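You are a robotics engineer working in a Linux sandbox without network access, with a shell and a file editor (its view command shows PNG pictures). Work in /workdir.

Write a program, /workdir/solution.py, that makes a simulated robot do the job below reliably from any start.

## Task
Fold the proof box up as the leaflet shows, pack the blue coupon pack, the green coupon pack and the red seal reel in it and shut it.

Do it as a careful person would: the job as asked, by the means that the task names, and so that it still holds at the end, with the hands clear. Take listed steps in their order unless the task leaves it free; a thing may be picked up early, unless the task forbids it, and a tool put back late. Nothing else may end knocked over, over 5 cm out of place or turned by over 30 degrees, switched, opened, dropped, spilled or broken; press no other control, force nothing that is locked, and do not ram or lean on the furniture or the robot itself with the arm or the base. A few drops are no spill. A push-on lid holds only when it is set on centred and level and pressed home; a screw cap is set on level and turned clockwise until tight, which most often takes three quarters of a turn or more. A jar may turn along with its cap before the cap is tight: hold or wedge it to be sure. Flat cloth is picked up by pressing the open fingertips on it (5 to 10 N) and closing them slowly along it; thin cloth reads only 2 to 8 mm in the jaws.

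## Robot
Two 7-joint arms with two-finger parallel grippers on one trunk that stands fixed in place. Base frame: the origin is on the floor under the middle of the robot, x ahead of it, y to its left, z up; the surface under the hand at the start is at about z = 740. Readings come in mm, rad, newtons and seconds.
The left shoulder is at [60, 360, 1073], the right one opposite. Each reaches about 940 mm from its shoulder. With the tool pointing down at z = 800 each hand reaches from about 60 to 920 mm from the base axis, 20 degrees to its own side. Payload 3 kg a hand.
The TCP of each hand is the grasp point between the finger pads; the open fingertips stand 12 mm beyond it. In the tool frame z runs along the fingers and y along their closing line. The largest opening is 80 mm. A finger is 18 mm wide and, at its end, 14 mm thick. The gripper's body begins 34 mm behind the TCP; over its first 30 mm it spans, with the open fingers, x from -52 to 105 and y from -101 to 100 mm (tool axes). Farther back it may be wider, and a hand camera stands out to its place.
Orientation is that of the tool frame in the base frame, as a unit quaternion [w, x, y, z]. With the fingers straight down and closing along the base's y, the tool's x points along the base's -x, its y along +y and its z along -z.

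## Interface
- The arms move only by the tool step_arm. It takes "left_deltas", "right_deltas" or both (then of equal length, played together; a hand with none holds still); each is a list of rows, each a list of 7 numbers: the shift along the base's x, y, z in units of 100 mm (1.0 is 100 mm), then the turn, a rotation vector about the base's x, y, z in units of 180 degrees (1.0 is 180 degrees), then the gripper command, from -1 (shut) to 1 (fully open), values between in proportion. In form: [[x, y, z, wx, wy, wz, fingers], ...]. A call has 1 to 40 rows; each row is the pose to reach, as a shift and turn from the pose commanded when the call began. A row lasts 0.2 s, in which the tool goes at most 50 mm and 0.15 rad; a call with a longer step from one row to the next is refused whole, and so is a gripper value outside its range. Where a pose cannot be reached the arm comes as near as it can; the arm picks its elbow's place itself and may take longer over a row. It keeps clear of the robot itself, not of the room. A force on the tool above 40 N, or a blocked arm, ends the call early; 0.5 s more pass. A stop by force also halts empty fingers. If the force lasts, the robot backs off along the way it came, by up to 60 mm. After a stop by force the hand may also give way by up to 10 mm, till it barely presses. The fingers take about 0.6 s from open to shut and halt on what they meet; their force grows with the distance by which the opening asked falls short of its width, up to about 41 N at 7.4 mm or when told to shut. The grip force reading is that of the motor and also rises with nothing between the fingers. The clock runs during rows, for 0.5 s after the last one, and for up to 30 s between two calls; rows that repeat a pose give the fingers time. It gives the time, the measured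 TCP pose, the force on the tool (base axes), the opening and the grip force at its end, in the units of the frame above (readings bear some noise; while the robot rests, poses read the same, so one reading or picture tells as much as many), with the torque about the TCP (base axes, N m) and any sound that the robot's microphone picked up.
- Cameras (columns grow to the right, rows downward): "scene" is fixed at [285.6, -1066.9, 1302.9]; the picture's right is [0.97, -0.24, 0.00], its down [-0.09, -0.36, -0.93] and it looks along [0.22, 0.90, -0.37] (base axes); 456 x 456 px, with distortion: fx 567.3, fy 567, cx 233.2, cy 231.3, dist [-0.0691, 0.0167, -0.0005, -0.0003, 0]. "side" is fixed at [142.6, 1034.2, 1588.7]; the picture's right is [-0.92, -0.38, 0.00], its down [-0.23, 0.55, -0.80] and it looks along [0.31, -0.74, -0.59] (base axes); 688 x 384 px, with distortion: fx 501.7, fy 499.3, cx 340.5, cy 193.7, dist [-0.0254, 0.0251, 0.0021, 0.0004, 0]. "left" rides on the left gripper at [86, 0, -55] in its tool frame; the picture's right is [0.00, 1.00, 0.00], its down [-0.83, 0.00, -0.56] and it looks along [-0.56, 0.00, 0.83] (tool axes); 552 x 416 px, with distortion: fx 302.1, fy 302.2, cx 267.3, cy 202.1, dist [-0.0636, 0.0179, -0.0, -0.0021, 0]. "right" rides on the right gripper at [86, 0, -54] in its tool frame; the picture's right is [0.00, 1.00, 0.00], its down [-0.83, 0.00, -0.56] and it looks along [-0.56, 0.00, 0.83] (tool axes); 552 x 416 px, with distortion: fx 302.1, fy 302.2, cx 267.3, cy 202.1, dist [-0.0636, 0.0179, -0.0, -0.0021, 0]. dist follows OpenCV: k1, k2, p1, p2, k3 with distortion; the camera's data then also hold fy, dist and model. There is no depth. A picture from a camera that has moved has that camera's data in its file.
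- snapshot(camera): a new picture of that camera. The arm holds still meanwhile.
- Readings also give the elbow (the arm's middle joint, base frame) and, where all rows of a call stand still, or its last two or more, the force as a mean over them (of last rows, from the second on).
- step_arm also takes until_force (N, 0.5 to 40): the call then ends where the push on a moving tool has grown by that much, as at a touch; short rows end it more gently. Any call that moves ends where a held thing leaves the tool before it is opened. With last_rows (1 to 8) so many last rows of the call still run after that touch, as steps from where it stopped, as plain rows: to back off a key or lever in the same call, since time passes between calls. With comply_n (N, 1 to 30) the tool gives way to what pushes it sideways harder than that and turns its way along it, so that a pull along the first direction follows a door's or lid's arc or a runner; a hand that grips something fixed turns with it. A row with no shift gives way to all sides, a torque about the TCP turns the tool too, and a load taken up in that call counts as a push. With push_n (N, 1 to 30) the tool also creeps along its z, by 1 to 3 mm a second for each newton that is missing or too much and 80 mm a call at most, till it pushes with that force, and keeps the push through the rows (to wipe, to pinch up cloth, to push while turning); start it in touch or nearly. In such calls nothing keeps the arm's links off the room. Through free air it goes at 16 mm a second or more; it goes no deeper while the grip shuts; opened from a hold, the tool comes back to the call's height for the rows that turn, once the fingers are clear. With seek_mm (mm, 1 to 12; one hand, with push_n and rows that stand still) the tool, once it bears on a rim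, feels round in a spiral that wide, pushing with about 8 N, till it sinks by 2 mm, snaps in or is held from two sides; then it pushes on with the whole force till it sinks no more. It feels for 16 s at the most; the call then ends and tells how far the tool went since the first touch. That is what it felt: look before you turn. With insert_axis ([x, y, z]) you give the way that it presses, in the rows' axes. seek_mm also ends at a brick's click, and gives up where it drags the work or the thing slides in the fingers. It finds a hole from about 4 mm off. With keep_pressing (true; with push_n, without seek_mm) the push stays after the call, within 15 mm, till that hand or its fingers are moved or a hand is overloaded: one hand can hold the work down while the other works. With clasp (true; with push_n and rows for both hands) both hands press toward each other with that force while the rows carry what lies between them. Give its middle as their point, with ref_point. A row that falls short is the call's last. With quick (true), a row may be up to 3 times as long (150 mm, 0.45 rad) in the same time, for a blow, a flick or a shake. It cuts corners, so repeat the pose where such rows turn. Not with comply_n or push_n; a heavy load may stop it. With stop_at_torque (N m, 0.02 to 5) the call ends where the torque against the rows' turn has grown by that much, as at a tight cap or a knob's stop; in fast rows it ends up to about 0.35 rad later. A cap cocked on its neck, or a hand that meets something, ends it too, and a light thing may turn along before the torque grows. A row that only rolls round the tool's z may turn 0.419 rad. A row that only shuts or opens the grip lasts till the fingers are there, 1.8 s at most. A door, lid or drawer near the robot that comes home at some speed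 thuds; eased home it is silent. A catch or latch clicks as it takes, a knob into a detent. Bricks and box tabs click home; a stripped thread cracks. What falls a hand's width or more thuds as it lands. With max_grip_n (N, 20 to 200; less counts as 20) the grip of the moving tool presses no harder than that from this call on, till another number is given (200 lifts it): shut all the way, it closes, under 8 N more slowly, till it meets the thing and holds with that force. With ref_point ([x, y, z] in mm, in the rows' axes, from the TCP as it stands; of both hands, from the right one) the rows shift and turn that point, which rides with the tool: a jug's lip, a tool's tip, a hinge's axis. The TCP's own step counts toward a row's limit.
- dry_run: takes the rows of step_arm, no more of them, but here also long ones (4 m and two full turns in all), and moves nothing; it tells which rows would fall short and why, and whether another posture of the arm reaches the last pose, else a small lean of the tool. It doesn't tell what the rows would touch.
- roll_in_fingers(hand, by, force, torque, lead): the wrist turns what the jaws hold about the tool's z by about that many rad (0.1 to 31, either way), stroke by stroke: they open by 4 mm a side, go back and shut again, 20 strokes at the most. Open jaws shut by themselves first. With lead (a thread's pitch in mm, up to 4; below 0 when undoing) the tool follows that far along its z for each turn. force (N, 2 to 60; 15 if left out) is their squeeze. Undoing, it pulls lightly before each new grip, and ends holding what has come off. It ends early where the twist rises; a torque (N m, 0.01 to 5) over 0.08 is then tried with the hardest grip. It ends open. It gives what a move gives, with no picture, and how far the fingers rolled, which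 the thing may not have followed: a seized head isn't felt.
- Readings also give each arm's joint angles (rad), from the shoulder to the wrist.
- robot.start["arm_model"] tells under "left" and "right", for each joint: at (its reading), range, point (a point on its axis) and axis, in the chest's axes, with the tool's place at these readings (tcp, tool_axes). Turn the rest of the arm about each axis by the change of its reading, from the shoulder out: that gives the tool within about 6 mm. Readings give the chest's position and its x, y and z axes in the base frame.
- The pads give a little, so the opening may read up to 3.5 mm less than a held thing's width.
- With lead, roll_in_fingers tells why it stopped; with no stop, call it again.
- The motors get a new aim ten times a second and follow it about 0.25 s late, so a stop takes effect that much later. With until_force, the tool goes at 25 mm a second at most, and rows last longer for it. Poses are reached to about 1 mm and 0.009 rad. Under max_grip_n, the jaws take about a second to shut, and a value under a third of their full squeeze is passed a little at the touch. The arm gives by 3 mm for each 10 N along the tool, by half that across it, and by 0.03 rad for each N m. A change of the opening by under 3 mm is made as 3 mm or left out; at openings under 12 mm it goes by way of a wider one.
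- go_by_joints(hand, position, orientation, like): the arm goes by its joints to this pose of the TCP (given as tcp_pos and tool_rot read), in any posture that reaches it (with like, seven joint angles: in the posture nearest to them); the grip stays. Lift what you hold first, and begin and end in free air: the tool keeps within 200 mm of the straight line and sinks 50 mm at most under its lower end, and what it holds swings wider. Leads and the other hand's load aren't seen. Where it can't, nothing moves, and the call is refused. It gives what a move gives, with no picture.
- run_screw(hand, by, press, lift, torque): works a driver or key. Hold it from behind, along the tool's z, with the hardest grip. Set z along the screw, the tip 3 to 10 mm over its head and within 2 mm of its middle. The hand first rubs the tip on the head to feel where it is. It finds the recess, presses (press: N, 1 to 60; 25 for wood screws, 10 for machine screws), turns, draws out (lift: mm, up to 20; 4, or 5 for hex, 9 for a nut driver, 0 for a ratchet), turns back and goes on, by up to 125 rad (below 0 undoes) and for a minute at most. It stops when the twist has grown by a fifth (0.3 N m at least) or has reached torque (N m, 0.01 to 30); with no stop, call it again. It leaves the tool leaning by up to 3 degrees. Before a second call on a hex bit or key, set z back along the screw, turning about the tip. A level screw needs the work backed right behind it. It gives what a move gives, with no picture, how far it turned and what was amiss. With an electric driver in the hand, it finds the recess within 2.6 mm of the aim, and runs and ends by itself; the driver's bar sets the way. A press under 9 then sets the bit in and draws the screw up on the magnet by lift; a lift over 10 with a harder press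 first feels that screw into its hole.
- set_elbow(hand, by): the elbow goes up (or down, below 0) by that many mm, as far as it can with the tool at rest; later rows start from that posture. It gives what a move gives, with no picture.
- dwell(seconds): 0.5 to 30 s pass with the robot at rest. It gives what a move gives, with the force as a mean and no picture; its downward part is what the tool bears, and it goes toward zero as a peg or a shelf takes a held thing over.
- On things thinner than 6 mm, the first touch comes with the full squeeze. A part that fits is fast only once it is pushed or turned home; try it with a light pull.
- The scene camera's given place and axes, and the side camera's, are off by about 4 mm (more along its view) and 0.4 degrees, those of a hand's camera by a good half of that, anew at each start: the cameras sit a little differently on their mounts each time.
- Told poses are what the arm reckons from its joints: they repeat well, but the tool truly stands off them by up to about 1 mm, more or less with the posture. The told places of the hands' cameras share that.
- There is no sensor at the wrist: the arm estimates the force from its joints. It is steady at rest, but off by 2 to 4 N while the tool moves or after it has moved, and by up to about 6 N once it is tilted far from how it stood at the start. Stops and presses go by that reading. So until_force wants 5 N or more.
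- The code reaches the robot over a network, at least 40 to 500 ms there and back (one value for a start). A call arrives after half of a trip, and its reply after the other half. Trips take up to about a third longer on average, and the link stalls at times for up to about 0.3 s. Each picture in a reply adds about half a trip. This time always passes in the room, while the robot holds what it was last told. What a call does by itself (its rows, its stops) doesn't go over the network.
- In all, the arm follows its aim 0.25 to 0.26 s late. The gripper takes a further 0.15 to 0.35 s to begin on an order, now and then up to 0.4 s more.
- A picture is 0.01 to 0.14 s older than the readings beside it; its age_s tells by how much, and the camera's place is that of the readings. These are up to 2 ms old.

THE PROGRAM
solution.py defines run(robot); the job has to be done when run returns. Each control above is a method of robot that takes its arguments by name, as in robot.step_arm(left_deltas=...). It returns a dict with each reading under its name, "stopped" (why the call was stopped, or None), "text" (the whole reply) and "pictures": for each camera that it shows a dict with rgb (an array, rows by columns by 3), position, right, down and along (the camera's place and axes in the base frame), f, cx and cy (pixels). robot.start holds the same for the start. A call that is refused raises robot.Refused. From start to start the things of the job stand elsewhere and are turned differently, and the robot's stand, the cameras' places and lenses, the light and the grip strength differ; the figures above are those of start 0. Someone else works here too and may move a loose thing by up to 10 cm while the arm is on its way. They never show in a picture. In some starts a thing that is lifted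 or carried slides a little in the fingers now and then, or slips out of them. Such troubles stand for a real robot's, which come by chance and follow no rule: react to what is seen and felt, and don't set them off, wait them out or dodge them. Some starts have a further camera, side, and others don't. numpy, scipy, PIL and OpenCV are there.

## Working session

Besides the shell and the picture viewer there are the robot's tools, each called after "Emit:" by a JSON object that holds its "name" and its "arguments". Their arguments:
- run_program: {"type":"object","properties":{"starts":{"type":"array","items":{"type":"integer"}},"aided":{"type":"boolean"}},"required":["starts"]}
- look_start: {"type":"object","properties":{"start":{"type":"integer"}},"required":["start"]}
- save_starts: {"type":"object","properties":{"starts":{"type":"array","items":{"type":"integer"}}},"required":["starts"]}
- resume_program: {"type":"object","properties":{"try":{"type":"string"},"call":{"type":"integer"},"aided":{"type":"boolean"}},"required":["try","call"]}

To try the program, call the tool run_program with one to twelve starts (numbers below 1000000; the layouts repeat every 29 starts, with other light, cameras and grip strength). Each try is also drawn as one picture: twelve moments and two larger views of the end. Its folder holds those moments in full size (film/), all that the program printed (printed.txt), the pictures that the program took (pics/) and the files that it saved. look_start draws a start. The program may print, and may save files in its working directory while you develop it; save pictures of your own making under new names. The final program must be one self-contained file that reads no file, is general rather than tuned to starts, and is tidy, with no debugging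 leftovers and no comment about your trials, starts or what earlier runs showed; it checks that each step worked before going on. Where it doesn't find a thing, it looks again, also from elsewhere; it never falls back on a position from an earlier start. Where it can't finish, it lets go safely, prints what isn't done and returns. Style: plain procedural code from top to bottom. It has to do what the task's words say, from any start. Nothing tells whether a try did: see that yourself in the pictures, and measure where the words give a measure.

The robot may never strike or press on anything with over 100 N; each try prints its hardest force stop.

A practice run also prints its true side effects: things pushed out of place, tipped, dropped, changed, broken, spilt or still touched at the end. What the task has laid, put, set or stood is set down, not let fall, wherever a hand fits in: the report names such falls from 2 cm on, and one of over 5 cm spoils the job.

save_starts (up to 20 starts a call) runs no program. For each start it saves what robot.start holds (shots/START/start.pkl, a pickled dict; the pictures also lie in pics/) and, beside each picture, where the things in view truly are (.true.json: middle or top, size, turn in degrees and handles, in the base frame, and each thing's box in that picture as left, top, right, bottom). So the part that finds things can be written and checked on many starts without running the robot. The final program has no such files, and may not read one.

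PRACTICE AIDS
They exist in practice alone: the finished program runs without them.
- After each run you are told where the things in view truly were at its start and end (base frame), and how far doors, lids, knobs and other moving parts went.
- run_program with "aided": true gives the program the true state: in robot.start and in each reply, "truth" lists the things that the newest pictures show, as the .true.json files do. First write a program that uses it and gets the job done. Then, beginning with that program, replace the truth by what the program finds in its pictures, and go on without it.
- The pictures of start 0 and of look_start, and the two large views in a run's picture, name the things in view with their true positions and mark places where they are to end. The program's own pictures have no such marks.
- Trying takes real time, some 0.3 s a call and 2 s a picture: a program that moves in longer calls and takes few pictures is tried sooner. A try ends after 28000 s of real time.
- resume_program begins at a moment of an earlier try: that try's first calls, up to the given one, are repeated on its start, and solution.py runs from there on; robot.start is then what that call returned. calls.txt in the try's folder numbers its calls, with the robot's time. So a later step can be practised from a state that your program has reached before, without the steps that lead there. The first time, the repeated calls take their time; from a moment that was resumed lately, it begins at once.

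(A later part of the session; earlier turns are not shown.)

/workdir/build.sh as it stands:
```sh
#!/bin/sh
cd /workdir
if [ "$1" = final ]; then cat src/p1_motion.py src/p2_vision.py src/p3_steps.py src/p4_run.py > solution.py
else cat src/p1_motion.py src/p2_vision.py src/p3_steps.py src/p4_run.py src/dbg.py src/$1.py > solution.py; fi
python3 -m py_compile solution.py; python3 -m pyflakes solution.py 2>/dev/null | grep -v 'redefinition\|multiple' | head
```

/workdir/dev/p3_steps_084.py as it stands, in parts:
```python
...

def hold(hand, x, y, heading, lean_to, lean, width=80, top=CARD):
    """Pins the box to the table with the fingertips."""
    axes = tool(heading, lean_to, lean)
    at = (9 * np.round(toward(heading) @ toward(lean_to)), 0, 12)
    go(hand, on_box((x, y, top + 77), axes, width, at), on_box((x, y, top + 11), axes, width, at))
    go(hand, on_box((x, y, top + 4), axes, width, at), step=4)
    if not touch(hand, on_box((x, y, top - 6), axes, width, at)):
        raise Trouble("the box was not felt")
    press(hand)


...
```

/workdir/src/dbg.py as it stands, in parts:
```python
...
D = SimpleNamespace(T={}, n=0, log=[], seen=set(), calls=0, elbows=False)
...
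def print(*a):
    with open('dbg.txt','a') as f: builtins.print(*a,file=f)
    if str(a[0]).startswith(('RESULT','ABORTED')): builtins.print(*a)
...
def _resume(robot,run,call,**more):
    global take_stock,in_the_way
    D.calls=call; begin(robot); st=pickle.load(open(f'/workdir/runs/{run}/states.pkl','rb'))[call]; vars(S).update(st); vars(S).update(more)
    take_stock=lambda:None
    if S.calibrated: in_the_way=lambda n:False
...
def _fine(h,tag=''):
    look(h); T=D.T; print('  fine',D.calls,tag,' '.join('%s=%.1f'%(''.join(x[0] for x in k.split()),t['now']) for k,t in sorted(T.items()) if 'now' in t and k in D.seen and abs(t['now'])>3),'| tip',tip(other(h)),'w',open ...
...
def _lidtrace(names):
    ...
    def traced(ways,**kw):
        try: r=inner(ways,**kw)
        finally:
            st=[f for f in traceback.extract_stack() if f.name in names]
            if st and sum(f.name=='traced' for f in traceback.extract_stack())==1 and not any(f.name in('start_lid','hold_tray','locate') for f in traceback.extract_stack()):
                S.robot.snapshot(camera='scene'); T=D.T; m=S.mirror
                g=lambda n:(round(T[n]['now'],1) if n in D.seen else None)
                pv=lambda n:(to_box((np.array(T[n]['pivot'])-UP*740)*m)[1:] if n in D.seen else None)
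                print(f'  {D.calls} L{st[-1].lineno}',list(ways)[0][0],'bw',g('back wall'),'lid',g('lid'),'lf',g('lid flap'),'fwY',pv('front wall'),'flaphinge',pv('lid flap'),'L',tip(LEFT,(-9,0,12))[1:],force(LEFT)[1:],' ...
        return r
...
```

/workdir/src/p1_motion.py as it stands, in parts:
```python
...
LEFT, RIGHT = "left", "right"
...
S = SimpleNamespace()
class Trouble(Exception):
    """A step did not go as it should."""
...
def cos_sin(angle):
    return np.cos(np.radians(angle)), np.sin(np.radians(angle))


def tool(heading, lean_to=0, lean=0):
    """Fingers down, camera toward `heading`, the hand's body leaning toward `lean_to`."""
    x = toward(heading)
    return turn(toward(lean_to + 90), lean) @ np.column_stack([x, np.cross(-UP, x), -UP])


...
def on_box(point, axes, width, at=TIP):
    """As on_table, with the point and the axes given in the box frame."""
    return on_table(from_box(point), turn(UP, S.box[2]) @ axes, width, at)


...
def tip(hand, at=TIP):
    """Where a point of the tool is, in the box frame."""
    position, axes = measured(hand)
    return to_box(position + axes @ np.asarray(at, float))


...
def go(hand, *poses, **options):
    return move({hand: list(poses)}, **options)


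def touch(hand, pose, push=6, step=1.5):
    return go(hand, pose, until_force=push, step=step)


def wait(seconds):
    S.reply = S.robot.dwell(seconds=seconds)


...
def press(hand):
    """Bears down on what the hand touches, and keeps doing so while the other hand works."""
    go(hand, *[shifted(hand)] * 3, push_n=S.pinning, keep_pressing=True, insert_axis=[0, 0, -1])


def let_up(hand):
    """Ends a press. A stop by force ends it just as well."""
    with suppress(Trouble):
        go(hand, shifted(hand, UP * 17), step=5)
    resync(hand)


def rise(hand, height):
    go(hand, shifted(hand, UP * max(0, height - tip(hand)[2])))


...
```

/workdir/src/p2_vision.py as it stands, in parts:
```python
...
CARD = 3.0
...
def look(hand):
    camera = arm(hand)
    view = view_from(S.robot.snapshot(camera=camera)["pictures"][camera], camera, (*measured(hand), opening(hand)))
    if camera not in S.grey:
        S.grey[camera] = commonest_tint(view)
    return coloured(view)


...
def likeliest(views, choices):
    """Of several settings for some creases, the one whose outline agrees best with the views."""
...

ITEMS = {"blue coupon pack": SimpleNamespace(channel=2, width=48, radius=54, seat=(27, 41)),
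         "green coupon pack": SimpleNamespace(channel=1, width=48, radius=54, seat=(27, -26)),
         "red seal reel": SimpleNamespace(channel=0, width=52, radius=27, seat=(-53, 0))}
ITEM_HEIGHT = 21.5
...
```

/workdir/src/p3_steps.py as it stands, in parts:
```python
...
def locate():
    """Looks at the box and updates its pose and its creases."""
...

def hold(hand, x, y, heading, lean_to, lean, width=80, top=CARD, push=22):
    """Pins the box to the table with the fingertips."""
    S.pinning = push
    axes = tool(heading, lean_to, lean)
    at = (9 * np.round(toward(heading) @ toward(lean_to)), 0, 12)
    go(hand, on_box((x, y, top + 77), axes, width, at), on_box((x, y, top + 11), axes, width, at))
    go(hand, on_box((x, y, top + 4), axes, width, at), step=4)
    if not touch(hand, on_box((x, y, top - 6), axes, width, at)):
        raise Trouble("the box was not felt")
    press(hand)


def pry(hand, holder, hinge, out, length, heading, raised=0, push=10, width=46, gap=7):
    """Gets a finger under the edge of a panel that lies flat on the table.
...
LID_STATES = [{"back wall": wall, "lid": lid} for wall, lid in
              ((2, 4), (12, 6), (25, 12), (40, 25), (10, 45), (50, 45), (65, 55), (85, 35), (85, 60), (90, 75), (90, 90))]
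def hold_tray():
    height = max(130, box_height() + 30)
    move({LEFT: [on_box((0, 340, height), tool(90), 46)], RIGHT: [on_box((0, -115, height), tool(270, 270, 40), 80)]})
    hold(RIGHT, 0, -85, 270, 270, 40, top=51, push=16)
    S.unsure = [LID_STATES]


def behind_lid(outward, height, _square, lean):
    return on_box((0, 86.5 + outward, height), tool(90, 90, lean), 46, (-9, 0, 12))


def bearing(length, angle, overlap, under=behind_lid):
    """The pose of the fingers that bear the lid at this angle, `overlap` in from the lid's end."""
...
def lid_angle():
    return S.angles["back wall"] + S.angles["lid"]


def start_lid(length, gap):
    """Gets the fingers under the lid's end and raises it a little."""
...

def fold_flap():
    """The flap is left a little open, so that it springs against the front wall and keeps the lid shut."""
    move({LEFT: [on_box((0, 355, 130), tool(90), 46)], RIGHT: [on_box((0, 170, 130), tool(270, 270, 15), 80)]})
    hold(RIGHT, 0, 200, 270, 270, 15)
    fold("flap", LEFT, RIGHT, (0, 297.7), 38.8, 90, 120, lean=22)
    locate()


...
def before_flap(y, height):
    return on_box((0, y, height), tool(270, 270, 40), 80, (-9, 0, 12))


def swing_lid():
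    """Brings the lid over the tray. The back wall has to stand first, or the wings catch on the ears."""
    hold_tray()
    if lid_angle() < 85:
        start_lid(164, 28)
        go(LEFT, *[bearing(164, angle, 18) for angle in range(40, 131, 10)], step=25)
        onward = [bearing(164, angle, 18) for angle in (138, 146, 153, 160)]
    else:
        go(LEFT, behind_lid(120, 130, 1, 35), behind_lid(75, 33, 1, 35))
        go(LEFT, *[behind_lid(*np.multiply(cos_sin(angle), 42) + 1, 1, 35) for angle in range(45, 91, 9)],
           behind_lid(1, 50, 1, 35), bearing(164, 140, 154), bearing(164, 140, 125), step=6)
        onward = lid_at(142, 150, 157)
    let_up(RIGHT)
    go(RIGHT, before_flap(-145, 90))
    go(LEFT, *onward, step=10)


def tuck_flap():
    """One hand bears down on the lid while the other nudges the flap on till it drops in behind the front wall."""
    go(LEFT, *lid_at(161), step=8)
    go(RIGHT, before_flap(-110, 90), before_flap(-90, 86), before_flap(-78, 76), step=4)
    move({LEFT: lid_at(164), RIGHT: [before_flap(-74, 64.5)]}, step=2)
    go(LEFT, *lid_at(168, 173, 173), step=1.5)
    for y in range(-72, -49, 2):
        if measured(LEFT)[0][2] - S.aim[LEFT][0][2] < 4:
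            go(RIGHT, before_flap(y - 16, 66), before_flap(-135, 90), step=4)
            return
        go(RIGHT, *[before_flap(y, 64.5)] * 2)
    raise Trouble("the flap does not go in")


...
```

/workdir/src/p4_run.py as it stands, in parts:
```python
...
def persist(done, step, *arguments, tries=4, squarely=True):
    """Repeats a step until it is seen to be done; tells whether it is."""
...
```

View /workdir/dev/a.png

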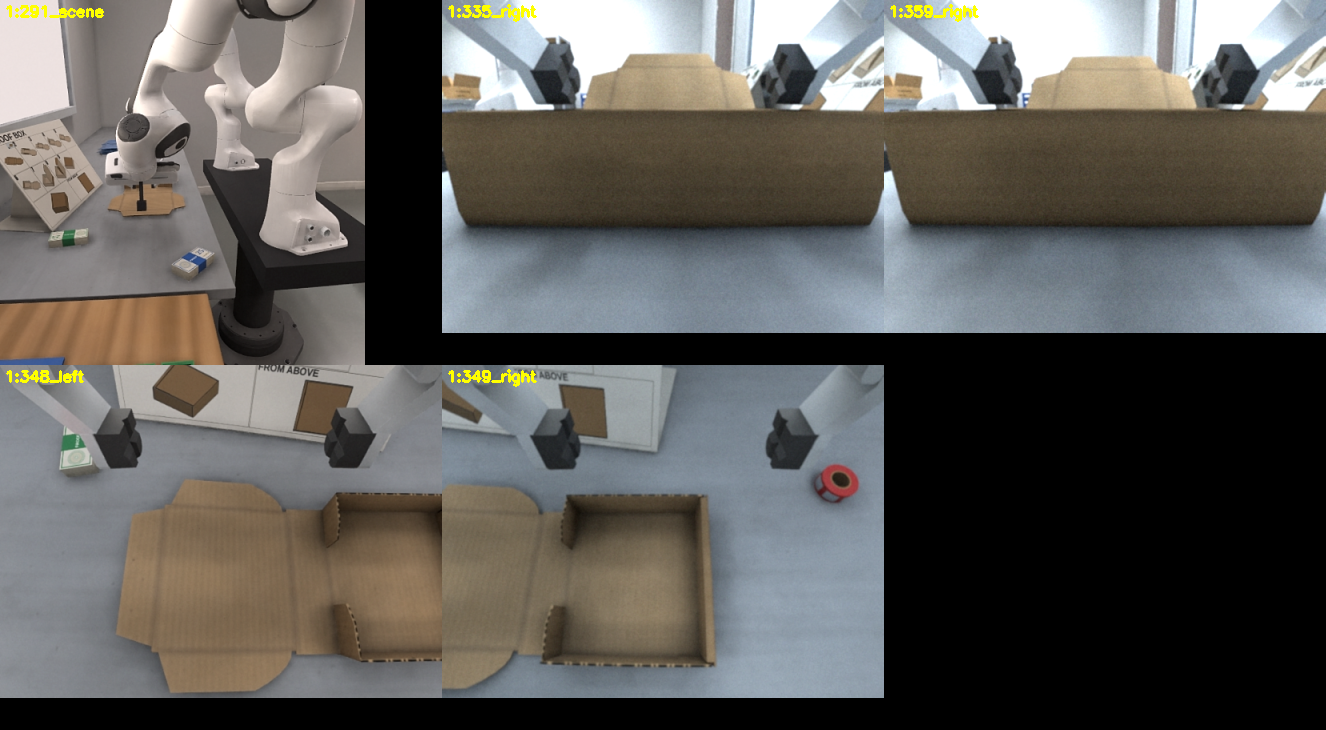

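```bash
cd /workdir && sed -i "s/'lf',g('lid flap'),'fwY'/'lf',g('lid flap'),'ears',g('left back ear'),g('right back ear'),'tilt',T.get('proof box',{}).get('tilt'),'fwY'/" src/dbg.py && cat > src/t3.py <<'EOF'
def fold_back_wall():
    hold_tray()
    start_lid(202, 7)
    for angle in range(30, 121, 10):
        try: go(LEFT, bearing(202, angle, 22), step=25)
        except Trouble as t:
            print(t); press(RIGHT)
        _fine(RIGHT)
    raise SystemExit
def run(robot):
    _resume(robot,'091_start1',273)
    _lidtrace(['fold_back_wall'])
    try: fold_back_wall()
    except SystemExit: pass
EOF
./build.sh t3
```

```text
(no output)
```

Emit:
{"name": "resume_program", "arguments": {"try": "runs/091_start1", "call": 273, "aided": true}}

```text
start 1: the program ran to its end; ended at 497 s after 50 calls; force stops 1, the hardest at 40 N; side effects: proof box roll is still touched; proof box flap is still touched; picture: runs/096_start1/film.png
truly, at the start (base frame, mm): proof box middle [389.0, 32.0, 741.0], turned 3.0 degrees; blue coupon pack middle [322.0, 469.0, 750.0], turned -134.0 degrees; proof box inside top [389.0, 34.0, 743.0], turned 3.0 degrees; green coupon pack middle [633.0, 329.0, 750.0], turned 9.0 degrees; red seal reel middle [572.0, -326.0, 751.0], turned 156.0 degrees; proof box right front ear middle [511.0, -74.0, 741.0], turned to -0.0 degrees (shut 90.0, open 0.0); proof box right lid wing middle [482.0, 257.0, 741.0], turned to 0.0 degrees (shut 90.0, open 0.0); proof box lid flap middle [372.0, 349.0, 741.0], turned to 0.0 degrees (shut 90.0, open 0.0); leaflet middle [756.0, 55.0, 873.0], turned -99.0 degrees; proof box inner wall middle [398.0, -133.0, 741.0], turned to 0.0 degrees (shut 90.0, open 0.0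); proof box wall top middle [397.0, -106.0, 741.0], turned to -0.0 degrees (shut 90.0, open 0.0); proof box lid middle [377.0, 248.0, 741.0], turned to 0.0 degrees (shut 90.0, open 0.0); proof box front wall middle [395.0, -78.0, 741.0], turned to -0.0 degrees (shut 90.0, open 0.0); proof box right side middle [505.0, 39.0, 741.0], turned to 0.0 degrees (shut 90.0, open 0.0); proof box right back ear middle [498.0, 149.0, 741.0], turned to 0.0 degrees (shut 90.0, open 0.0); proof box back wall middle [383.0, 143.0, 741.0], turned to -0.0 degrees (shut 90.0, open 0.0)
truly, at the end (base frame, mm): proof box middle [436.0, -115.0, 741.0], turned 0.0 degrees; blue coupon pack middle [322.0, 469.0, 750.0], turned -134.0 degrees; proof box inside top [436.0, -113.0, 743.0], turned 0.0 degrees; green coupon pack middle [633.0, 329.0, 750.0], turned 9.0 degrees; red seal reel middle [569.0, -396.0, 751.0], turned 157.0 degrees; proof box wall top middle [436.0, -198.0, 790.0], turned to 89.7 degrees (shut 90.0, open 0.0); proof box front wall middle [436.0, -202.0, 766.0], turned to 90.0 degrees (shut 90.0, open 0.0); proof box inner wall middle [436.0, -194.0, 766.0], turned to 89.5 degrees (shut 90.0, open 0.0); proof box right front ear middle [499.0, -198.0, 766.0], turned to 89.6 degrees (shut 90.0, open 0.0); proof box left front ear middle [373.0, -198.0, 766.0], turned to 89.6 degrees (shut 90.0, open 0.0); proof box lid flap middle [436.0, 5.0, 935.0], turned to 1.9 degrees (shut 90.0, open 0.0); proof box right side middle [528.0, -115.0, 766.0], turned to 89.2 degrees (shut 90.0, open 0.0); proof box left side middle [344.0, -115.0, 766.0], turned to 89.2 degrees (shut 90.0, open 0.0); proof box lid middle [436.0, 13.0, 834.0], turned to 80.2 degrees (shut 90.0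, open 0.0); proof box right back ear middle [501.0, -30.0, 766.0], turned to 87.2 degrees (shut 90.0, open 0.0); proof box left back ear middle [371.0, -31.0, 766.0], turned to 87.9 degrees (shut 90.0, open 0.0)
truly, parts that move: proof box right front ear turns from 90 (shut) to 0 (open) degrees: -0 at the start, -23.7 to 144.6 on the way, 89.6 at the end; proof box right lid wing turns from 90 (shut) to 0 (open) degrees: 0 at the start, 0 to 0.2 on the way, 0.2 at the end; proof box lid flap turns from 90 (shut) to 0 (open) degrees: 0 at the start, 0 to 2.6 on the way, 1.9 at the end; proof box inner wall turns from 90 (shut) to 0 (open) degrees: 0 at the start, 0 to 109.2 on the way, 89.5 at the end; proof box wall top turns from 90 (shut) to 0 (open) degrees: -0 at the start, -0 to 97.4 on the way, 89.7 at the end; proof box lid turns from 90 (shut) to 0 (open) degrees: 0 at the start, -0.2 to 91.7 on the way, 80.2 at the end; proof box front wall turns from 90 (shut) to 0 (open) degrees: -0 at the start, -0 to 91.1 on the way, 90 at the end; proof box right side turns from 90 (shut) to 0 (open) degrees: 0 at the start, 0 to 144.6 on the way, 89.2 at the end
```

```bash
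cd /workdir && cat runs/096_start1/dbg.txt | cut -c1-220
```

```text
  295 L1491 l bw None lid 25.4 lf 2.6 ears None None tilt 0 fwY [-88.8   1. ] flaphinge [271.2  91. ] L [292.6 100.6] [4.1 1.7] R [-71.8  62.2] [-1. 17.]
  fine 296  fw=90.5 iw=89.7 lfe=90.0 ls=89.2 l=25.4 rfe=90.0 rs=89.2 wt=89.4 | tip [ -0.2 299.   94.3] w 46.0 0.1 [-1.   4.1  1.7] clicks 2
  298 L1491 l bw None lid 31.3 lf 2.6 ears None None tilt 0 fwY [-88.8   1. ] flaphinge [253.2 119. ] L [269.9 134.3] [3.4 1.3] R [-71.8  62.2] [-1.2 16.5]
  fine 299  fw=90.5 iw=89.7 lfe=90.0 ls=89.2 l=31.3 rfe=90.0 rs=89.2 wt=89.4 | tip [ -0.1 276.3 127.9] w 46.0 0.1 [-1.5  3.4  1.3] clicks 2
  301 L1491 l bw None lid 37.0 lf 0.7 ears None None tilt 1 fwY [-88.8   1. ] flaphinge [229.2 147. ] L [243.  164.7] [ 3.5 -3. ] R [-72.1  62.2] [-2.2 16.4]
  fine 302  fw=90.5 iw=89.7 lfe=90.0 ls=89.2 l=37.0 rfe=90.0 rs=89.2 wt=89.4 | tip [  0.1 249.4 158.3] w 46.0 0.1 [-1.4  3.5 -3. ] clicks 2
  304 L1491 l bw None lid 41.8 lf 0.7 ears None None tilt 1 fwY [-88.8   1. ] flaphinge [202.2 168. ] L [213.3 187.2] [ 2.  -1.2] R [-72.2  62.2] [-2.5 17. ]
  fine 305  fw=90.5 iw=89.7 lfe=90.0 ls=89.2 l=41.8 rfe=90.0 rs=89.2 wt=89.4 | tip [ -0.  219.7 180.8] w 46.0 0.1 [-1.   2.  -1.2] clicks 2
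  307 L1491 l bw None lid 50.6 lf 0.7 ears None None tilt 1 fwY [-88.8   1. ] flaphinge [172.2 181. ] L [180.1 205.5] [ 2.1 -2.4] R [-72.   62.3] [-1.7 18.1]
  fine 308  fw=90.5 iw=89.7 lfe=90.0 ls=89.2 l=50.6 rfe=90.0 rs=89.2 wt=89.5 | tip [ -0.3 186.5 199.1] w 46.0 0.1 [-2.3  2.1 -2.4] clicks 2
  310 L1491 l bw None lid 62.3 lf 1.0 ears None None tilt 0 fwY [-88.8   1. ] flaphinge [142.2 183. ] L [145.3 217.6] [ 1.7 -1.1] R [-71.9  62.1] [-1.8 18.2]
  fine 311  fw=90.5 iw=89.7 lfe=90.0 ls=89.2 l=62.3 rfe=90.0 rs=89.2 wt=89.5 | tip [ -0.3 151.7 211.2] w 46.0 0.0 [-0.1  1.7 -1.1] clicks 2
  313 L1491 l bw None lid 72.3 lf 1.2 ears None None tilt 0 fwY [-88.8   1. ] flaphinge [112.2 183. ] L [109.1 223.8] [ 1.7 -0.6] R [-71.9  62.1] [-0.5 15. ]
  fine 314  fw=90.5 iw=89.7 lfe=90.0 ls=89.2 l=72.5 rfe=90.0 rs=89.2 wt=89.5 | tip [  0.  115.5 217.5] w 46.0 0.1 [-1.8  1.7 -0.6] clicks 2
  316 L1491 l bw None lid 82.0 lf 1.6 ears None None tilt 0 fwY [-88.8   1. ] flaphinge [ 89.2 178. ] L [ 72.5 223.6] [3.4 1.1] R [-71.8  62.1] [ 0.3 16.2]
  fine 317  fw=90.3 iw=89.6 lfe=89.8 ls=89.2 l=82.0 rfe=89.8 rs=89.2 wt=89.5 | tip [ -0.4  79.3 217.6] w 46.0 0.0 [-2.3  3.4  1.1] clicks 2
  319 L1491 l bw None lid 91.7 lf 1.7 ears None None tilt 0 fwY [-88.8   1. ] flaphinge [ 66.2 169. ] L [ 37.5 217.3] [ 3.3 -0.7] R [-71.7  62.1] [ 0.4 16.6]
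  fine 320  fw=90.4 iw=89.6 lfe=89.8 ls=89.2 l=91.7 rfe=89.8 rs=89.2 wt=89.5 | tip [  0.1  44.7 211.8] w 46.0 0.0 [-2.3  3.3 -0.7] clicks 2
  322 L1491 l bw None lid 80.2 lf 1.9 ears 87.9 87.2 tilt 0 fwY [-88.8   1. ] flaphinge [120.2 175. ] L [  3.6 205.7] [1.7 1. ] R [-71.7  62.2] [-0.1 17.2]
  fine 323  fw=89.9 iw=89.5 lbe=87.9 lfe=89.6 ls=89.2 l=80.2 rbe=87.2 rfe=89.6 rs=89.2 wt=89.7 | tip [ -0.1  11.1 200.6] w 46.0 0.1 [0.1 1.7 1. ] clicks 2
```

```bash
cd /workdir && cat >> src/dbg.py <<'EOF'
def _bw():
    """back wall angle from the truth, also where the wall itself is not in view"""
    T=D.T
    if 'back wall' in D.seen: return round(T['back wall']['now'],1)
    if 'lid' in D.seen: return round(float(np.degrees(np.arcsin(np.clip((T['lid']['pivot'][2]-741.5)/48,-1,1)))))
EOF
sed -i "s/'bw',g('back wall'),/'bw',_bw(),/" src/dbg.py
cat > src/t3.py <<'EOF'
def start_lid(length, gap):
    if lid_angle() > 57 or 48 * cos_sin(S.angles["back wall"])[1] + length * cos_sin(lid_angle())[1] > 18:
        go(LEFT, behind_lid(length + 80, 80, 1, 25), behind_lid(length + 80, 22, 1, 25))
        go(LEFT, behind_lid(length + 70, 11, 1, 25), behind_lid(length + 43, 11, 1, 25), step=8)
        go(LEFT, *[bearing(length, angle, 18) for angle in (14, 17)], step=10)
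    else:
        under = pry(LEFT, RIGHT, (0, 86.5), 90, 48 + length, 90, push=6.5, gap=gap)
        for angle in (4, 7, 10):
            go(LEFT, bearing(length, angle, 5.5, under), step=5)
        go(LEFT, *[bearing(length, angle, overlap, under) for angle, overlap in ((12, 5.5), (14, 8), (17, 14))], step=10)
def swing(length):
    hold_tray()
    start_lid(length, 7 if length>200 else 28)
    go(LEFT, bearing(length, 18, 27), step=6)
    way=[bearing(length, angle, np.interp(angle,[20,60,90],[26,17,15])) for angle in range(20, 131, 10)]
    go(LEFT, *way[:3], step=25)
    go(LEFT, *way[3:7], step=25)
    y,z=tip(LEFT,(-9,0,12))[1:]
    C=[{"back wall":w,"lid":np.degrees(np.arctan2(z-1.5-48*cos_sin(w)[1],y-88-48*cos_sin(w)[0]))-w} for w in (15,25,35,45,55,65)]
    V=[look(LEFT),look(RIGHT)]
    print('likeliest',[likeliest(v,C) for v in (V,V[:1],V[1:])])
    go(LEFT, *way[7:9], step=25)
def run(robot):
    first=robot.start['time']<600
    _resume(robot,*(('091_start1',273) if first else ('091_start4',439)))
    _lidtrace(['swing'])
    swing(202 if first else 164)
EOF
./build.sh t3
```

```text
(no output)
```

Emit:
{"name": "resume_program", "arguments": {"try": "runs/091_start1", "call": 273, "aided": true}}

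```text
start 1: the program crashed; ended at 482 s after 20 calls; force stops 1, the hardest at 40 N; side effects: proof box flap is still touched; picture: runs/097_start1/film.png
truly, at the start (base frame, mm): proof box middle [389.0, 32.0, 741.0], turned 3.0 degrees; blue coupon pack middle [322.0, 469.0, 750.0], turned -134.0 degrees; proof box inside top [389.0, 34.0, 743.0], turned 3.0 degrees; green coupon pack middle [633.0, 329.0, 750.0], turned 9.0 degrees; red seal reel middle [572.0, -326.0, 751.0], turned 156.0 degrees; proof box right front ear middle [511.0, -74.0, 741.0], turned to -0.0 degrees (shut 90.0, open 0.0); proof box right lid wing middle [482.0, 257.0, 741.0], turned to 0.0 degrees (shut 90.0, open 0.0); proof box lid flap middle [372.0, 349.0, 741.0], turned to 0.0 degrees (shut 90.0, open 0.0); leaflet middle [756.0, 55.0, 873.0], turned -99.0 degrees; proof box inner wall middle [398.0, -133.0, 741.0], turned to 0.0 degrees (shut 90.0, open 0.0); proof box wall top middle [397.0, -106.0, 741.0], turned to -0.0 degrees (shut 90.0, open 0.0); proof box lid middle [377.0, 248.0, 741.0], turned to 0.0 degrees (shut 90.0, open 0.0); proof box front wall middle [395.0, -78.0, 741.0], turned to -0.0 degrees (shut 90.0, open 0.0); proof box right side middle [505.0, 39.0, 741.0], turned to 0.0 degrees (shut 90.0, open 0.0); proof box right back ear middle [498.0, 149.0, 741.0], turned to 0.0 degrees (shut 90.0, open 0.0); proof box back wall middle [383.0, 143.0, 741.0], turned to -0.0 degrees (shut 90.0, open 0.0)
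truly, at the end (base frame, mm): proof box middle [436.0, -117.0, 743.0], turned 0.0 degrees; blue coupon pack middle [322.0, 469.0, 750.0], turned -134.0 degrees; proof box inside top [436.0, -116.0, 745.0], turned 0.0 degrees; green coupon pack middle [633.0, 329.0, 750.0], turned 9.0 degrees; red seal reel middle [569.0, -396.0, 751.0], turned 157.0 degrees; proof box wall top middle [436.0, -202.0, 790.0], turned to 89.2 degrees (shut 90.0, open 0.0); proof box lid flap middle [436.0, 193.0, 799.0], turned to 0.6 degrees (shut 90.0, open 0.0); proof box inner wall middle [436.0, -197.0, 766.0], turned to 90.0 degrees (shut 90.0, open 0.0); proof box front wall middle [436.0, -205.0, 766.0], turned to 89.4 degrees (shut 90.0, open 0.0); proof box right front ear middle [498.0, -201.0, 766.0], turned to 89.6 degrees (shut 90.0, open 0.0); proof box right side middle [528.0, -118.0, 767.0], turned to 89.2 degrees (shut 90.0, open 0.0); proof box left side middle [344.0, -118.0, 767.0], turned to 89.2 degrees (shut 90.0, open 0.0); proof box lid middle [436.0, 96.0, 771.0], turned to 10.9 degrees (shut 90.0, open 0.0); proof box right lid wing middle [542.0, 98.0, 772.0], turned to 0.2 degrees (shut 90.0, open 0.0); proof box left lid wing middle [331.0, 99.0, 772.0], turned to 0.2 degrees (shut 90.0, open 0.0); proof box right back ear middle [501.0, -33.0, 769.0], turned to 87.2 degrees (shut 90.0, open 0.0)
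truly, parts that move: proof box right front ear turns from 90 (shut) to 0 (open) degrees: -0 at the start, -0 to 90.4 on the way, 89.6 at the end; proof box right lid wing turns from 90 (shut) to 0 (open) degrees: 0 at the start, 0 to 0.2 on the way, 0.2 at the end; proof box lid flap turns from 90 (shut) to 0 (open) degrees: 0 at the start, 0 to 0.6 on the way, 0.6 at the end; proof box inner wall turns from 90 (shut) to 0 (open) degrees: 0 at the start, 0 to 90.4 on the way, 90 at the end; proof box wall top turns from 90 (shut) to 0 (open) degrees: -0 at the start, -0 to 89.2 on the way, 89.2 at the end; proof box lid turns from 90 (shut) to 0 (open) degrees: 0 at the start, 0 to 10.9 on the way, 10.9 at the end; proof box front wall turns from 90 (shut) to 0 (open) degrees: -0 at the start, -0 to 90.5 on the way, 89.4 at the end; proof box right side turns from 90 (shut) to 0 (open) degrees: 0 at the start, 0 to 89.2 on the way, 89.2 at the end
Traceback (most recent call last):
  File "solution.py", line 1518, in run
    swing(202 if first else 164)
    ~~~~~^^^^^^^^^^^^^^^^^^^^^^^
  File "solution.py", line 1504, in swing
    start_lid(length, 7 if length>200 else 28)
    ~~~~~~~~~^^^^^^^^^^^^^^^^^^^^^^^^^^^^^^^^^
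  File "solution.py", line 1501, in start_lid
    go(LEFT, *[bearing(length, angle, overlap, under) for angle, overlap in ((12, 5.5), (14, 8), (17, 14))], step=10)
    ~~^^^^^^^^^^^^^^^^^^^^^^^^^^^^^^^^^^^^^^^^^^^^^^^^^^^^^^^^^^^^^^^^^^^^^^^^^^^^^^^^^^^^^^^^^^^^^^^^^^^^^^^^^^^^^^^
  File "solution.py", line 176, in go
    return move({hand: list(poses)}, **options)
  File "solution.py", line 1477, in traced
    try: r=inner(ways,**kw)
           ~~~~~^^^^^^^^^^^
  File "solution.py", line 171, in move
    raise Trouble(stopped or "a pose is out of reach")
<run_path>.Trouble: stopped in row 3 (right hand): the force on the tool passed its limit at 40 N (the readings are from after the stop); the commanded pose is now the measured one
```

Emit:
{"name": "resume_program", "arguments": {"try": "runs/091_start4", "call": 439, "aided": true}}

```text
start 4: the program ran to its end; ended at 859 s after 18 calls; force stops 0; side effects: proof box roll is still touched; proof box lid is still touched; picture: runs/098_start4/film.png
truly, at the start (base frame, mm): proof box middle [588.0, -153.0, 741.0], turned 26.0 degrees; blue coupon pack middle [544.0, 230.0, 750.0], turned -22.0 degrees; proof box inside top [588.0, -151.0, 743.0], turned 26.0 degrees; green coupon pack middle [838.0, 262.0, 750.0], turned 137.0 degrees; red seal reel middle [554.0, -556.0, 751.0], turned 60.0 degrees; proof box left front ear middle [535.0, -305.0, 741.0], turned to -0.0 degrees (shut 90.0, open 0.0); proof box wall top middle [650.0, -277.0, 741.0], turned to -0.0 degrees (shut 90.0, open 0.0); proof box front wall middle [637.0, -252.0, 741.0], turned to -0.0 degrees (shut 90.0, open 0.0); proof box inner wall middle [662.0, -301.0, 741.0], turned to -0.0 degrees (shut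 90.0, open 0.0); proof box lid flap middle [447.0, 131.0, 741.0], turned to 0.0 degrees (shut 90.0, open 0.0); proof box left side middle [485.0, -204.0, 741.0], turned to 0.0 degrees (shut 90.0, open 0.0); proof box lid middle [492.0, 41.0, 741.0], turned to -0.0 degrees (shut 90.0, open 0.0); proof box right lid wing middle [586.0, 91.0, 741.0], turned to 0.0 degrees (shut 90.0, open 0.0); proof box left lid wing middle [396.0, -3.0, 741.0], turned to 0.0 degrees (shut 90.0, open 0.0); proof box right front ear middle [742.0, -202.0, 741.0], turned to -0.0 degrees (shut 90.0, open 0.0); proof box left back ear middle [436.0, -105.0, 741.0], turned to 0.0 degrees (shut 90.0, open 0.0)
truly, at the end (base frame, mm): proof box middle [577.0, -119.0, 741.0], turned 2.0 degrees; blue coupon pack middle [604.0, -76.0, 753.0], turned 2.0 degrees; proof box inside top [577.0, -118.0, 743.0], turned 2.0 degrees; green coupon pack middle [608.0, -144.0, 753.0], turned -179.0 degrees; red seal reel middle [522.0, -121.0, 754.0], turned 68.0 degrees; proof box wall top middle [579.0, -202.0, 789.0], turned to 89.4 degrees (shut 90.0, open 0.0); proof box lid flap middle [575.0, -59.0, 936.0], turned to 68.0 degrees (shut 90.0, open 0.0); proof box front wall middle [580.0, -206.0, 766.0], turned to 90.5 degrees (shut 90.0, open 0.0); proof box lid middle [574.0, -19.0, 855.0], turned to 59.0 degrees (shut 90.0, open 0.0); proof box left lid wing middle [487.0, -40.0, 853.0], turned to 89.2 degrees (shut 90.0, open 0.0); proof box right lid wing middle [662.0, -35.0, 853.0], turned to 89.7 degrees (shut 90.0, open 0.0); proof box right side middle [669.0, -117.0, 766.0], turned to 89.2 degrees (shut 90.0, open 0.0); proof box left side middle [485.0, -122.0, 766.0], turned to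 89.2 degrees (shut 90.0, open 0.0); proof box back wall middle [574.0, -16.0, 759.0], turned to 45.3 degrees (shut 90.0, open 0.0); proof box left back ear middle [510.0, -37.0, 766.0], turned to 87.9 degrees (shut 90.0, open 0.0); proof box right back ear middle [639.0, -32.0, 766.0], turned to 85.8 degrees (shut 90.0, open 0.0)
truly, parts that move: proof box left front ear turns from 90 (shut) to 0 (open) degrees: -0 at the start, -0 to -0 on the way, -0 at the end; proof box wall top turns from 90 (shut) to 0 (open) degrees: -0 at the start, -0 to 89.4 on the way, 89.4 at the end; proof box front wall turns from 90 (shut) to 0 (open) degrees: -0 at the start, -0 to 90.5 on the way, 90.5 at the end; proof box inner wall turns from 90 (shut) to 0 (open) degrees: -0 at the start, -0 to 89.9 on the way, 89.7 at the end; proof box lid flap turns from 90 (shut) to 0 (open) degrees: 0 at the start, 0 to 68.2 on the way, 68 at the end; proof box left side turns from 90 (shut) to 0 (open) degrees: 0 at the start, 0 to 89.2 on the way, 89.2 at the end; proof box lid turns from 90 (shut) to 0 (open) degrees: -0 at the start, -0 to 59 on the way, 59 at the end; proof box right lid wing turns from 90 (shut) to 0 (open) degrees: 0 at the start, 0 to 89.7 on the way, 89.7 at the end
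```

```bash
cd /workdir && cat runs/097_*/dbg.txt runs/098_*/dbg.txt | cut -c1-220
```

```text
  #293 [482] swing/start_lid/traced stopped in row 3 (right hand): the force on the tool passed its limit at 40 N (the readings are from ('l', [441.0, 225.0, 800.0], [-1.0, 1.6, -3.5])
  449 L1505 l bw 5 lid 11.5 lf 68.2 ears 87.9 None tilt 0 fwY [-90.7   1. ] flaphinge [286.4  54. ] L [275.2  39.9] [8.5 1.8] R [-73.7  62.6] [ 0.1 14.7]
  451 L1507 l bw 19.9 lid 20.5 lf 68.0 ears None None tilt 0 fwY [-90.8   1. ] flaphinge [251.4 123. ] L [240.9 110.4] [ 1.5 -2. ] R [-73.6  62.5] [ 0.4 16.4]
  453 L1508 l bw 29.3 lid 55.5 lf 68.0 ears None None tilt 0 fwY [-90.8   1. ] flaphinge [139.3 187. ] L [140.1 186.8] [1.8 0.1] R [-73.8  62.6] [ 0.3 14.7]
likeliest [{'back wall': 35, 'lid': np.float64(50.35824516835737)}, {'back wall': 35, 'lid': np.float64(50.35824516835737)}, {'back wall': 25, 'lid': np.float64(62.007640233936726)}]
  457 L1513 l bw 45.3 lid 58.7 lf 68.0 ears 87.9 85.8 tilt 0 fwY [-90.8   1. ] flaphinge [ 77.3 194. ] L [ 78.5 194.3] [1.9 0.9] R [-73.4  62.6] [ 0.5 15.3]
```

```bash
cd /workdir && grep -h "passed its limit\|blocked\|out of reach" runs/091_*/dbg.txt runs/074_*/dbg.txt | grep '^  #' | sed 's/the force on the tool passed its limit at 40 N (the readings are fro[a-z ]*/40N /' | cut -c1-170; grep -c "passed its limit" runs/091_*/dbg.txt
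```

```text
  #252 [420] persist/fold_back_wall/start_lid stopped in row 10 (right hand): 40N ('l', [442.0, 197.0, 846.0], [-0.9, 0.3, -2.1])
  #429 [738] persist/pack/pick  left hand out of reach, approached as far as the arm can: row 1 (row 1: the arm would meet the robot's body; short by 12.0 mm and 0.0 rad)
  #447 [763] persist/pack/pick  left hand out of reach, approached as far as the arm can: row 1 (row 1: joint 4 at its end (1 is at the shoulder); short by 15.0 mm and 0.
  #465 [787] persist/pack/pick  left hand out of reach, approached as far as the arm can: row 1 (row 1: the arm would meet the robot's body; short by 13.0 mm and 0.0 rad)
  #91 [151] fold_lengthwise/fold/let_up stopped in row 2 (right hand): 40N ('r', [550.0, -120.0, 758.0], [0.1, 0.4, 0.7])
  #99 [166] fold_lengthwise/fold/let_up stopped in row 3 (right hand): 40N ('r', [612.0, -113.0, 757.0], [-0.1, 1.1, 0.1])
  #440 [738] persist/shut/swing_lid stopped in row 16 (left hand): the force on the tool passed its limit at 41 N (the readings are from ('l', [509.0, -58.0, 871.0], [1.7
  #459 [770] persist/shut/swing_lid stopped in row 16 (left hand): the force on the tool passed its limit at 50 N (the readings are from ('l', [516.0, -61.0, 875.0], [1.2
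  #477 [801] persist/shut/swing_lid stopped in row 16 (left hand): the force on the tool passed its limit at 45 N (the readings are from ('l', [518.0, -68.0, 873.0], [0.8
  #202 [321] fold_back_wall/start_lid/pry stopped in row 5 (right hand): 40N ('l', [469.0, 231.0, 753.0], [2.0, 0.5, -1.1])
  #459 [744] persist/shut/swing_lid stopped in row 16 (left hand): the force on the tool passed its limit at 64 N (the readings are from ('l', [585.0, -43.0, 890.0], [-1.
  #477 [775] persist/shut/swing_lid stopped in row 16 (left hand): the force on the tool passed its limit at 54 N (the readings are from ('l', [588.0, -64.0, 879.0], [-3.
  #495 [805] persist/shut/swing_lid stopped in row 16 (left hand): the force on the tool passed its limit at 60 N (the readings are from ('l', [592.0, -90.0, 886.0], [-2.
  #448 [854] persist/shut/swing_lid stopped in row 16 (left hand): the force on the tool passed its limit at 58 N (the readings are from ('l', [580.0, -44.0, 886.0], [-1.
  #466 [890] persist/shut/swing_lid stopped in row 16 (left hand): the force on the tool passed its limit at 54 N (the readings are from ('l', [582.0, -68.0, 881.0], [-1.
  #484 [926] persist/shut/swing_lid stopped in row 16 (left hand): the force on the tool passed its limit at 47 N (the readings are from ('l', [583.0, -87.0, 884.0], [-0.
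runs/091_start1/dbg.txt:2
runs/091_start13/dbg.txt:2
runs/091_start16/dbg.txt:0
runs/091_start18/dbg.txt:2
runs/091_start19/dbg.txt:6
runs/091_start25/dbg.txt:2
runs/091_start26/dbg.txt:6
runs/091_start3/dbg.txt:0
runs/091_start4/dbg.txt:6
runs/091_start7/dbg.txt:0grep: runs/074_*/dbg.txt: No such file or directory
```

```bash
cd /workdir && python3 - <<'EOF'
import re
p='src/p3_steps.py'; s=open(p).read()
a=s.index('def start_lid(length, gap):'); b=s.index('def fold_flap():')
s=s[:a]+'''def start_lid(length, gap):
    """Gets the fingertips under the lid's end and raises it most of the way."""
    def lifting(angle, under=behind_lid):
        overlap = np.interp(angle, [20, 30, 45, 70], [5.5 if under is not behind_lid else 12, 12, 12, 20])
        return bearing(length, angle, overlap + (S.angles["lid"] / 14) ** 2, under)

    if lid_angle() > 57 or 48 * cos_sin(S.angles["back wall"])[1] + length * cos_sin(lid_angle())[1] > 18:
        go(LEFT, behind_lid(length + 80, 80, 1, 25), behind_lid(length + 80, 22, 1, 25))
        go(LEFT, behind_lid(length + 70, 11, 1, 25), behind_lid(length + 43, 11, 1, 25), step=8)
        under = behind_lid
    else:
        under = pry(LEFT, RIGHT, (0, 86.5), 90, 48 + length, 90, push=6.5, gap=gap)
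        for angle in (4, 7, 10):
            go(LEFT, lifting(angle, under), step=5)
    go(LEFT, *[lifting(angle, under) for angle in (12, 14, 17, 20, 25, 30)], step=10)
    go(LEFT, *[lifting(angle) for angle in (40, 50, 60, 70, 70)], step=20)


def wall_follows():
    """Whether the back wall has come up with the lid that the fingers bear; the lid's own crease may give instead."""
    _, y, z = tip(LEFT, (-9, 0, 12))
    choices = [{"back wall": wall, "lid": np.degrees(np.arctan2(z - 48 * sin - 1.5, y - 48 * cos - 88)) - wall}
               for wall in range(15, 56, 10) for cos, sin in [cos_sin(wall)]]
    seen = likeliest([look(LEFT), look(RIGHT)], choices + LID_STATES[:5])
    if seen not in choices:
        raise Trouble("the lid has slipped off the fingers")
    return seen["back wall"] > 40


def stand_back_wall(length, gap):
    """Stands the back wall up, by swinging the lid or else by pushing at the lid's crease.

    Gives how far in from the lid's end the fingers then are.
    """
    if lid_angle() < 85:
        start_lid(length, gap)
        if wall_follows():
            go(LEFT, *[bearing(length, angle, 20) for angle in range(80, 126, 9)], step=25)
            return 20
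        go(LEFT, behind_lid(43, length - 34, 1, 45), behind_lid(43, 80, 1, 45), behind_lid(46, 35, 1, 35), step=12)
    else:
        go(LEFT, behind_lid(120, 130, 1, 35), behind_lid(75, 35, 1, 35))
    go(LEFT, *[behind_lid(*np.multiply(cos_sin(angle), 48) + (1.5, 18.5), 1, 35) for angle in range(20, 91, 10)],
       bearing(164, 140, 140), bearing(164, 140, 125), step=6)
    return 100


def lid_lies_back():
    return abs(S.angles["back wall"]) + abs(S.angles["lid"]) < 20


def fold_back_wall():
    """Stands the back wall up, then lays the lid back to have its wings and flap folded."""
    hold_tray()
    if not S.wall_folded:
        at_its_end = stand_back_wall(202, 7) < 50
        S.wall_folded = True
        way = [bearing(202, angle, 20) for angle in range(115, 44, -10)] if at_its_end else [behind_lid(60, 66, 1, 35)]
        go(LEFT, *way, on_box((0, 360, 130), tool(90, 90, 30), 46), step=30)
    arc = [np.multiply(cos_sin(angle), 190 + angle / 3) + (86.5, 3) for angle in range(100, 9, -15)]
    go(LEFT, on_box((0, 360, 275), tool(90), 80), on_box((0, arc[0][0], 275), tool(90), 80))
    go(LEFT, *[on_box((0, y, height), tool(90), 80) for y, height in arc], on_box((0, 275, 12), tool(90), 80), step=25)
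    touch(LEFT, on_box((0, 275, -3), tool(90), 80), push=10)
    wait(4)
    rise(LEFT, 60)
    let_up(RIGHT)
    S.angles.update(LID_STATES[0])
    locate()


'''+s[b:]
a=s.index('def swing_lid():'); b=s.index('def tuck_flap():')
s=s[:a]+'''def swing_lid():
    """Brings the lid over the tray. The back wall has to stand first, or the wings catch on the ears."""
    hold_tray()
    overlap = stand_back_wall(164, 28)
    let_up(RIGHT)
    go(RIGHT, before_flap(-145, 90))
    go(LEFT, *[bearing(164, angle, overlap) for angle in (133, 142, 150, 158) if overlap < 50 or angle > 140], step=10)


'''+s[b:]
s=s.replace('''def hold(hand, x, y, heading, lean_to, lean, width=80, top=CARD, push=22):
    """Pins the box to the table with the fingertips."""
    S.pinning = push
''','''def hold(hand, x, y, heading, lean_to, lean, width=80, top=CARD):
    """Pins the box to the table with the fingertips."""
''').replace('top=51, push=16)','top=51)')
open(p,'w').write(s)
p='src/p1_motion.py'; s=open(p).read(); s=s.replace('push_n=S.pinning','push_n=22'); open(p,'w').write(s)
p='src/p2_vision.py'; s=open(p).read()
s=s.replace('seat=(27, 41)','seat=(15, 41)').replace('seat=(27, -26)','seat=(27, -25)').replace('seat=(-53, 0)','seat=(-53, -16)'); open(p,'w').write(s)
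p='src/dbg.py'; s=open(p).read()
s+='''_wall_follows=wall_follows
def wall_follows():
    r=_wall_follows(); print(f'  #{D.calls} wall_follows',r,'true',_bw(),D.T['lid']['now']); return r and not D.force_fallback
D.force_fallback=False
'''
s=s.replace("('start_lid','hold_tray','locate')","('pry','hold_tray','locate')")
open(p,'w').write(s)
EOF
cat > src/t3.py <<'EOF'
def run(robot):
    first=robot.start['time']<600
    _resume(robot,*(('091_start1',273) if first else ('091_start4',439)))
    _lidtrace(['shut','swing_lid','tuck_flap','stand_back_wall','fold_back_wall'])
    if first: print('RESULT',persist(lambda: S.wall_folded and lid_lies_back(), fold_back_wall, tries=2))
    else: print('RESULT',persist(is_shut, shut, tries=1, squarely=False))
EOF
./build.sh t3
```

```text
(no output)
```

Emit:
{"name": "resume_program", "arguments": {"try": "runs/091_start1", "call": 273, "aided": true}}

```text
start 1: the program ran to its end; ended at 529 s after 50 calls; force stops 0; side effects: none; picture: runs/099_start1/film.png
truly, at the start (base frame, mm): proof box middle [389.0, 32.0, 741.0], turned 3.0 degrees; blue coupon pack middle [322.0, 469.0, 750.0], turned -134.0 degrees; proof box inside top [389.0, 34.0, 743.0], turned 3.0 degrees; green coupon pack middle [633.0, 329.0, 750.0], turned 9.0 degrees; red seal reel middle [572.0, -326.0, 751.0], turned 156.0 degrees; proof box right front ear middle [511.0, -74.0, 741.0], turned to -0.0 degrees (shut 90.0, open 0.0); proof box right lid wing middle [482.0, 257.0, 741.0], turned to 0.0 degrees (shut 90.0, open 0.0); proof box lid flap middle [372.0, 349.0, 741.0], turned to 0.0 degrees (shut 90.0, open 0.0); leaflet middle [756.0, 55.0, 873.0], turned -99.0 degrees; proof box inner wall middle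 [398.0, -133.0, 741.0], turned to 0.0 degrees (shut 90.0, open 0.0); proof box wall top middle [397.0, -106.0, 741.0], turned to -0.0 degrees (shut 90.0, open 0.0); proof box lid middle [377.0, 248.0, 741.0], turned to 0.0 degrees (shut 90.0, open 0.0); proof box front wall middle [395.0, -78.0, 741.0], turned to -0.0 degrees (shut 90.0, open 0.0); proof box right side middle [505.0, 39.0, 741.0], turned to 0.0 degrees (shut 90.0, open 0.0); proof box right back ear middle [498.0, 149.0, 741.0], turned to 0.0 degrees (shut 90.0, open 0.0); proof box back wall middle [383.0, 143.0, 741.0], turned to -0.0 degrees (shut 90.0, open 0.0)
truly, at the end (base frame, mm): proof box middle [436.0, -114.0, 741.0], turned 0.0 degrees; blue coupon pack middle [322.0, 469.0, 750.0], turned -134.0 degrees; proof box inside top [436.0, -112.0, 743.0], turned 0.0 degrees; green coupon pack middle [633.0, 329.0, 750.0], turned 9.0 degrees; red seal reel middle [569.0, -396.0, 751.0], turned 157.0 degrees; proof box wall top middle [435.0, -197.0, 790.0], turned to 90.0 degrees (shut 90.0, open 0.0); proof box inner wall middle [435.0, -193.0, 766.0], turned to 89.1 degrees (shut 90.0, open 0.0); proof box front wall middle [435.0, -200.0, 766.0], turned to 89.4 degrees (shut 90.0, open 0.0); proof box right front ear middle [498.0, -197.0, 766.0], turned to 89.6 degrees (shut 90.0, open 0.0); proof box lid middle [436.0, 102.0, 752.0], turned to 5.5 degrees (shut 90.0, open 0.0); proof box right side middle [527.0, -114.0, 766.0], turned to 89.2 degrees (shut 90.0, open 0.0); proof box lid flap middle [437.0, 202.0, 765.0], turned to 1.2 degrees (shut 90.0, open 0.0); proof box left side middle [344.0, -113.0, 766.0], turned to 89.2 degrees (shut 90.0, open 0.0); proof box right lid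 wing middle [542.0, 105.0, 753.0], turned to 0.1 degrees (shut 90.0, open 0.0); proof box right back ear middle [501.0, -30.0, 766.0], turned to 88.2 degrees (shut 90.0, open 0.0); proof box left lid wing middle [331.0, 106.0, 753.0], turned to 0.2 degrees (shut 90.0, open 0.0)
truly, parts that move: proof box right front ear turns from 90 (shut) to 0 (open) degrees: -0 at the start, -0 to 90.4 on the way, 89.6 at the end; proof box right lid wing turns from 90 (shut) to 0 (open) degrees: 0 at the start, 0 to 0.2 on the way, 0.1 at the end; proof box lid flap turns from 90 (shut) to 0 (open) degrees: 0 at the start, 0 to 1.6 on the way, 1.2 at the end; proof box inner wall turns from 90 (shut) to 0 (open) degrees: 0 at the start, 0 to 90.4 on the way, 89.1 at the end; proof box wall top turns from 90 (shut) to 0 (open) degrees: -0 at the start, -0 to 90 on the way, 90 at the end; proof box lid turns from 90 (shut) to 0 (open) degrees: 0 at the start, 0 to 77.7 on the way, 5.5 at the end; proof box front wall turns from 90 (shut) to 0 (open) degrees: -0 at the start, -0 to 90.5 on the way, 89.4 at the end; proof box right side turns from 90 (shut) to 0 (open) degrees: 0 at the start, 0 to 89.2 on the way, 89.2 at the end
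RESULT True
```

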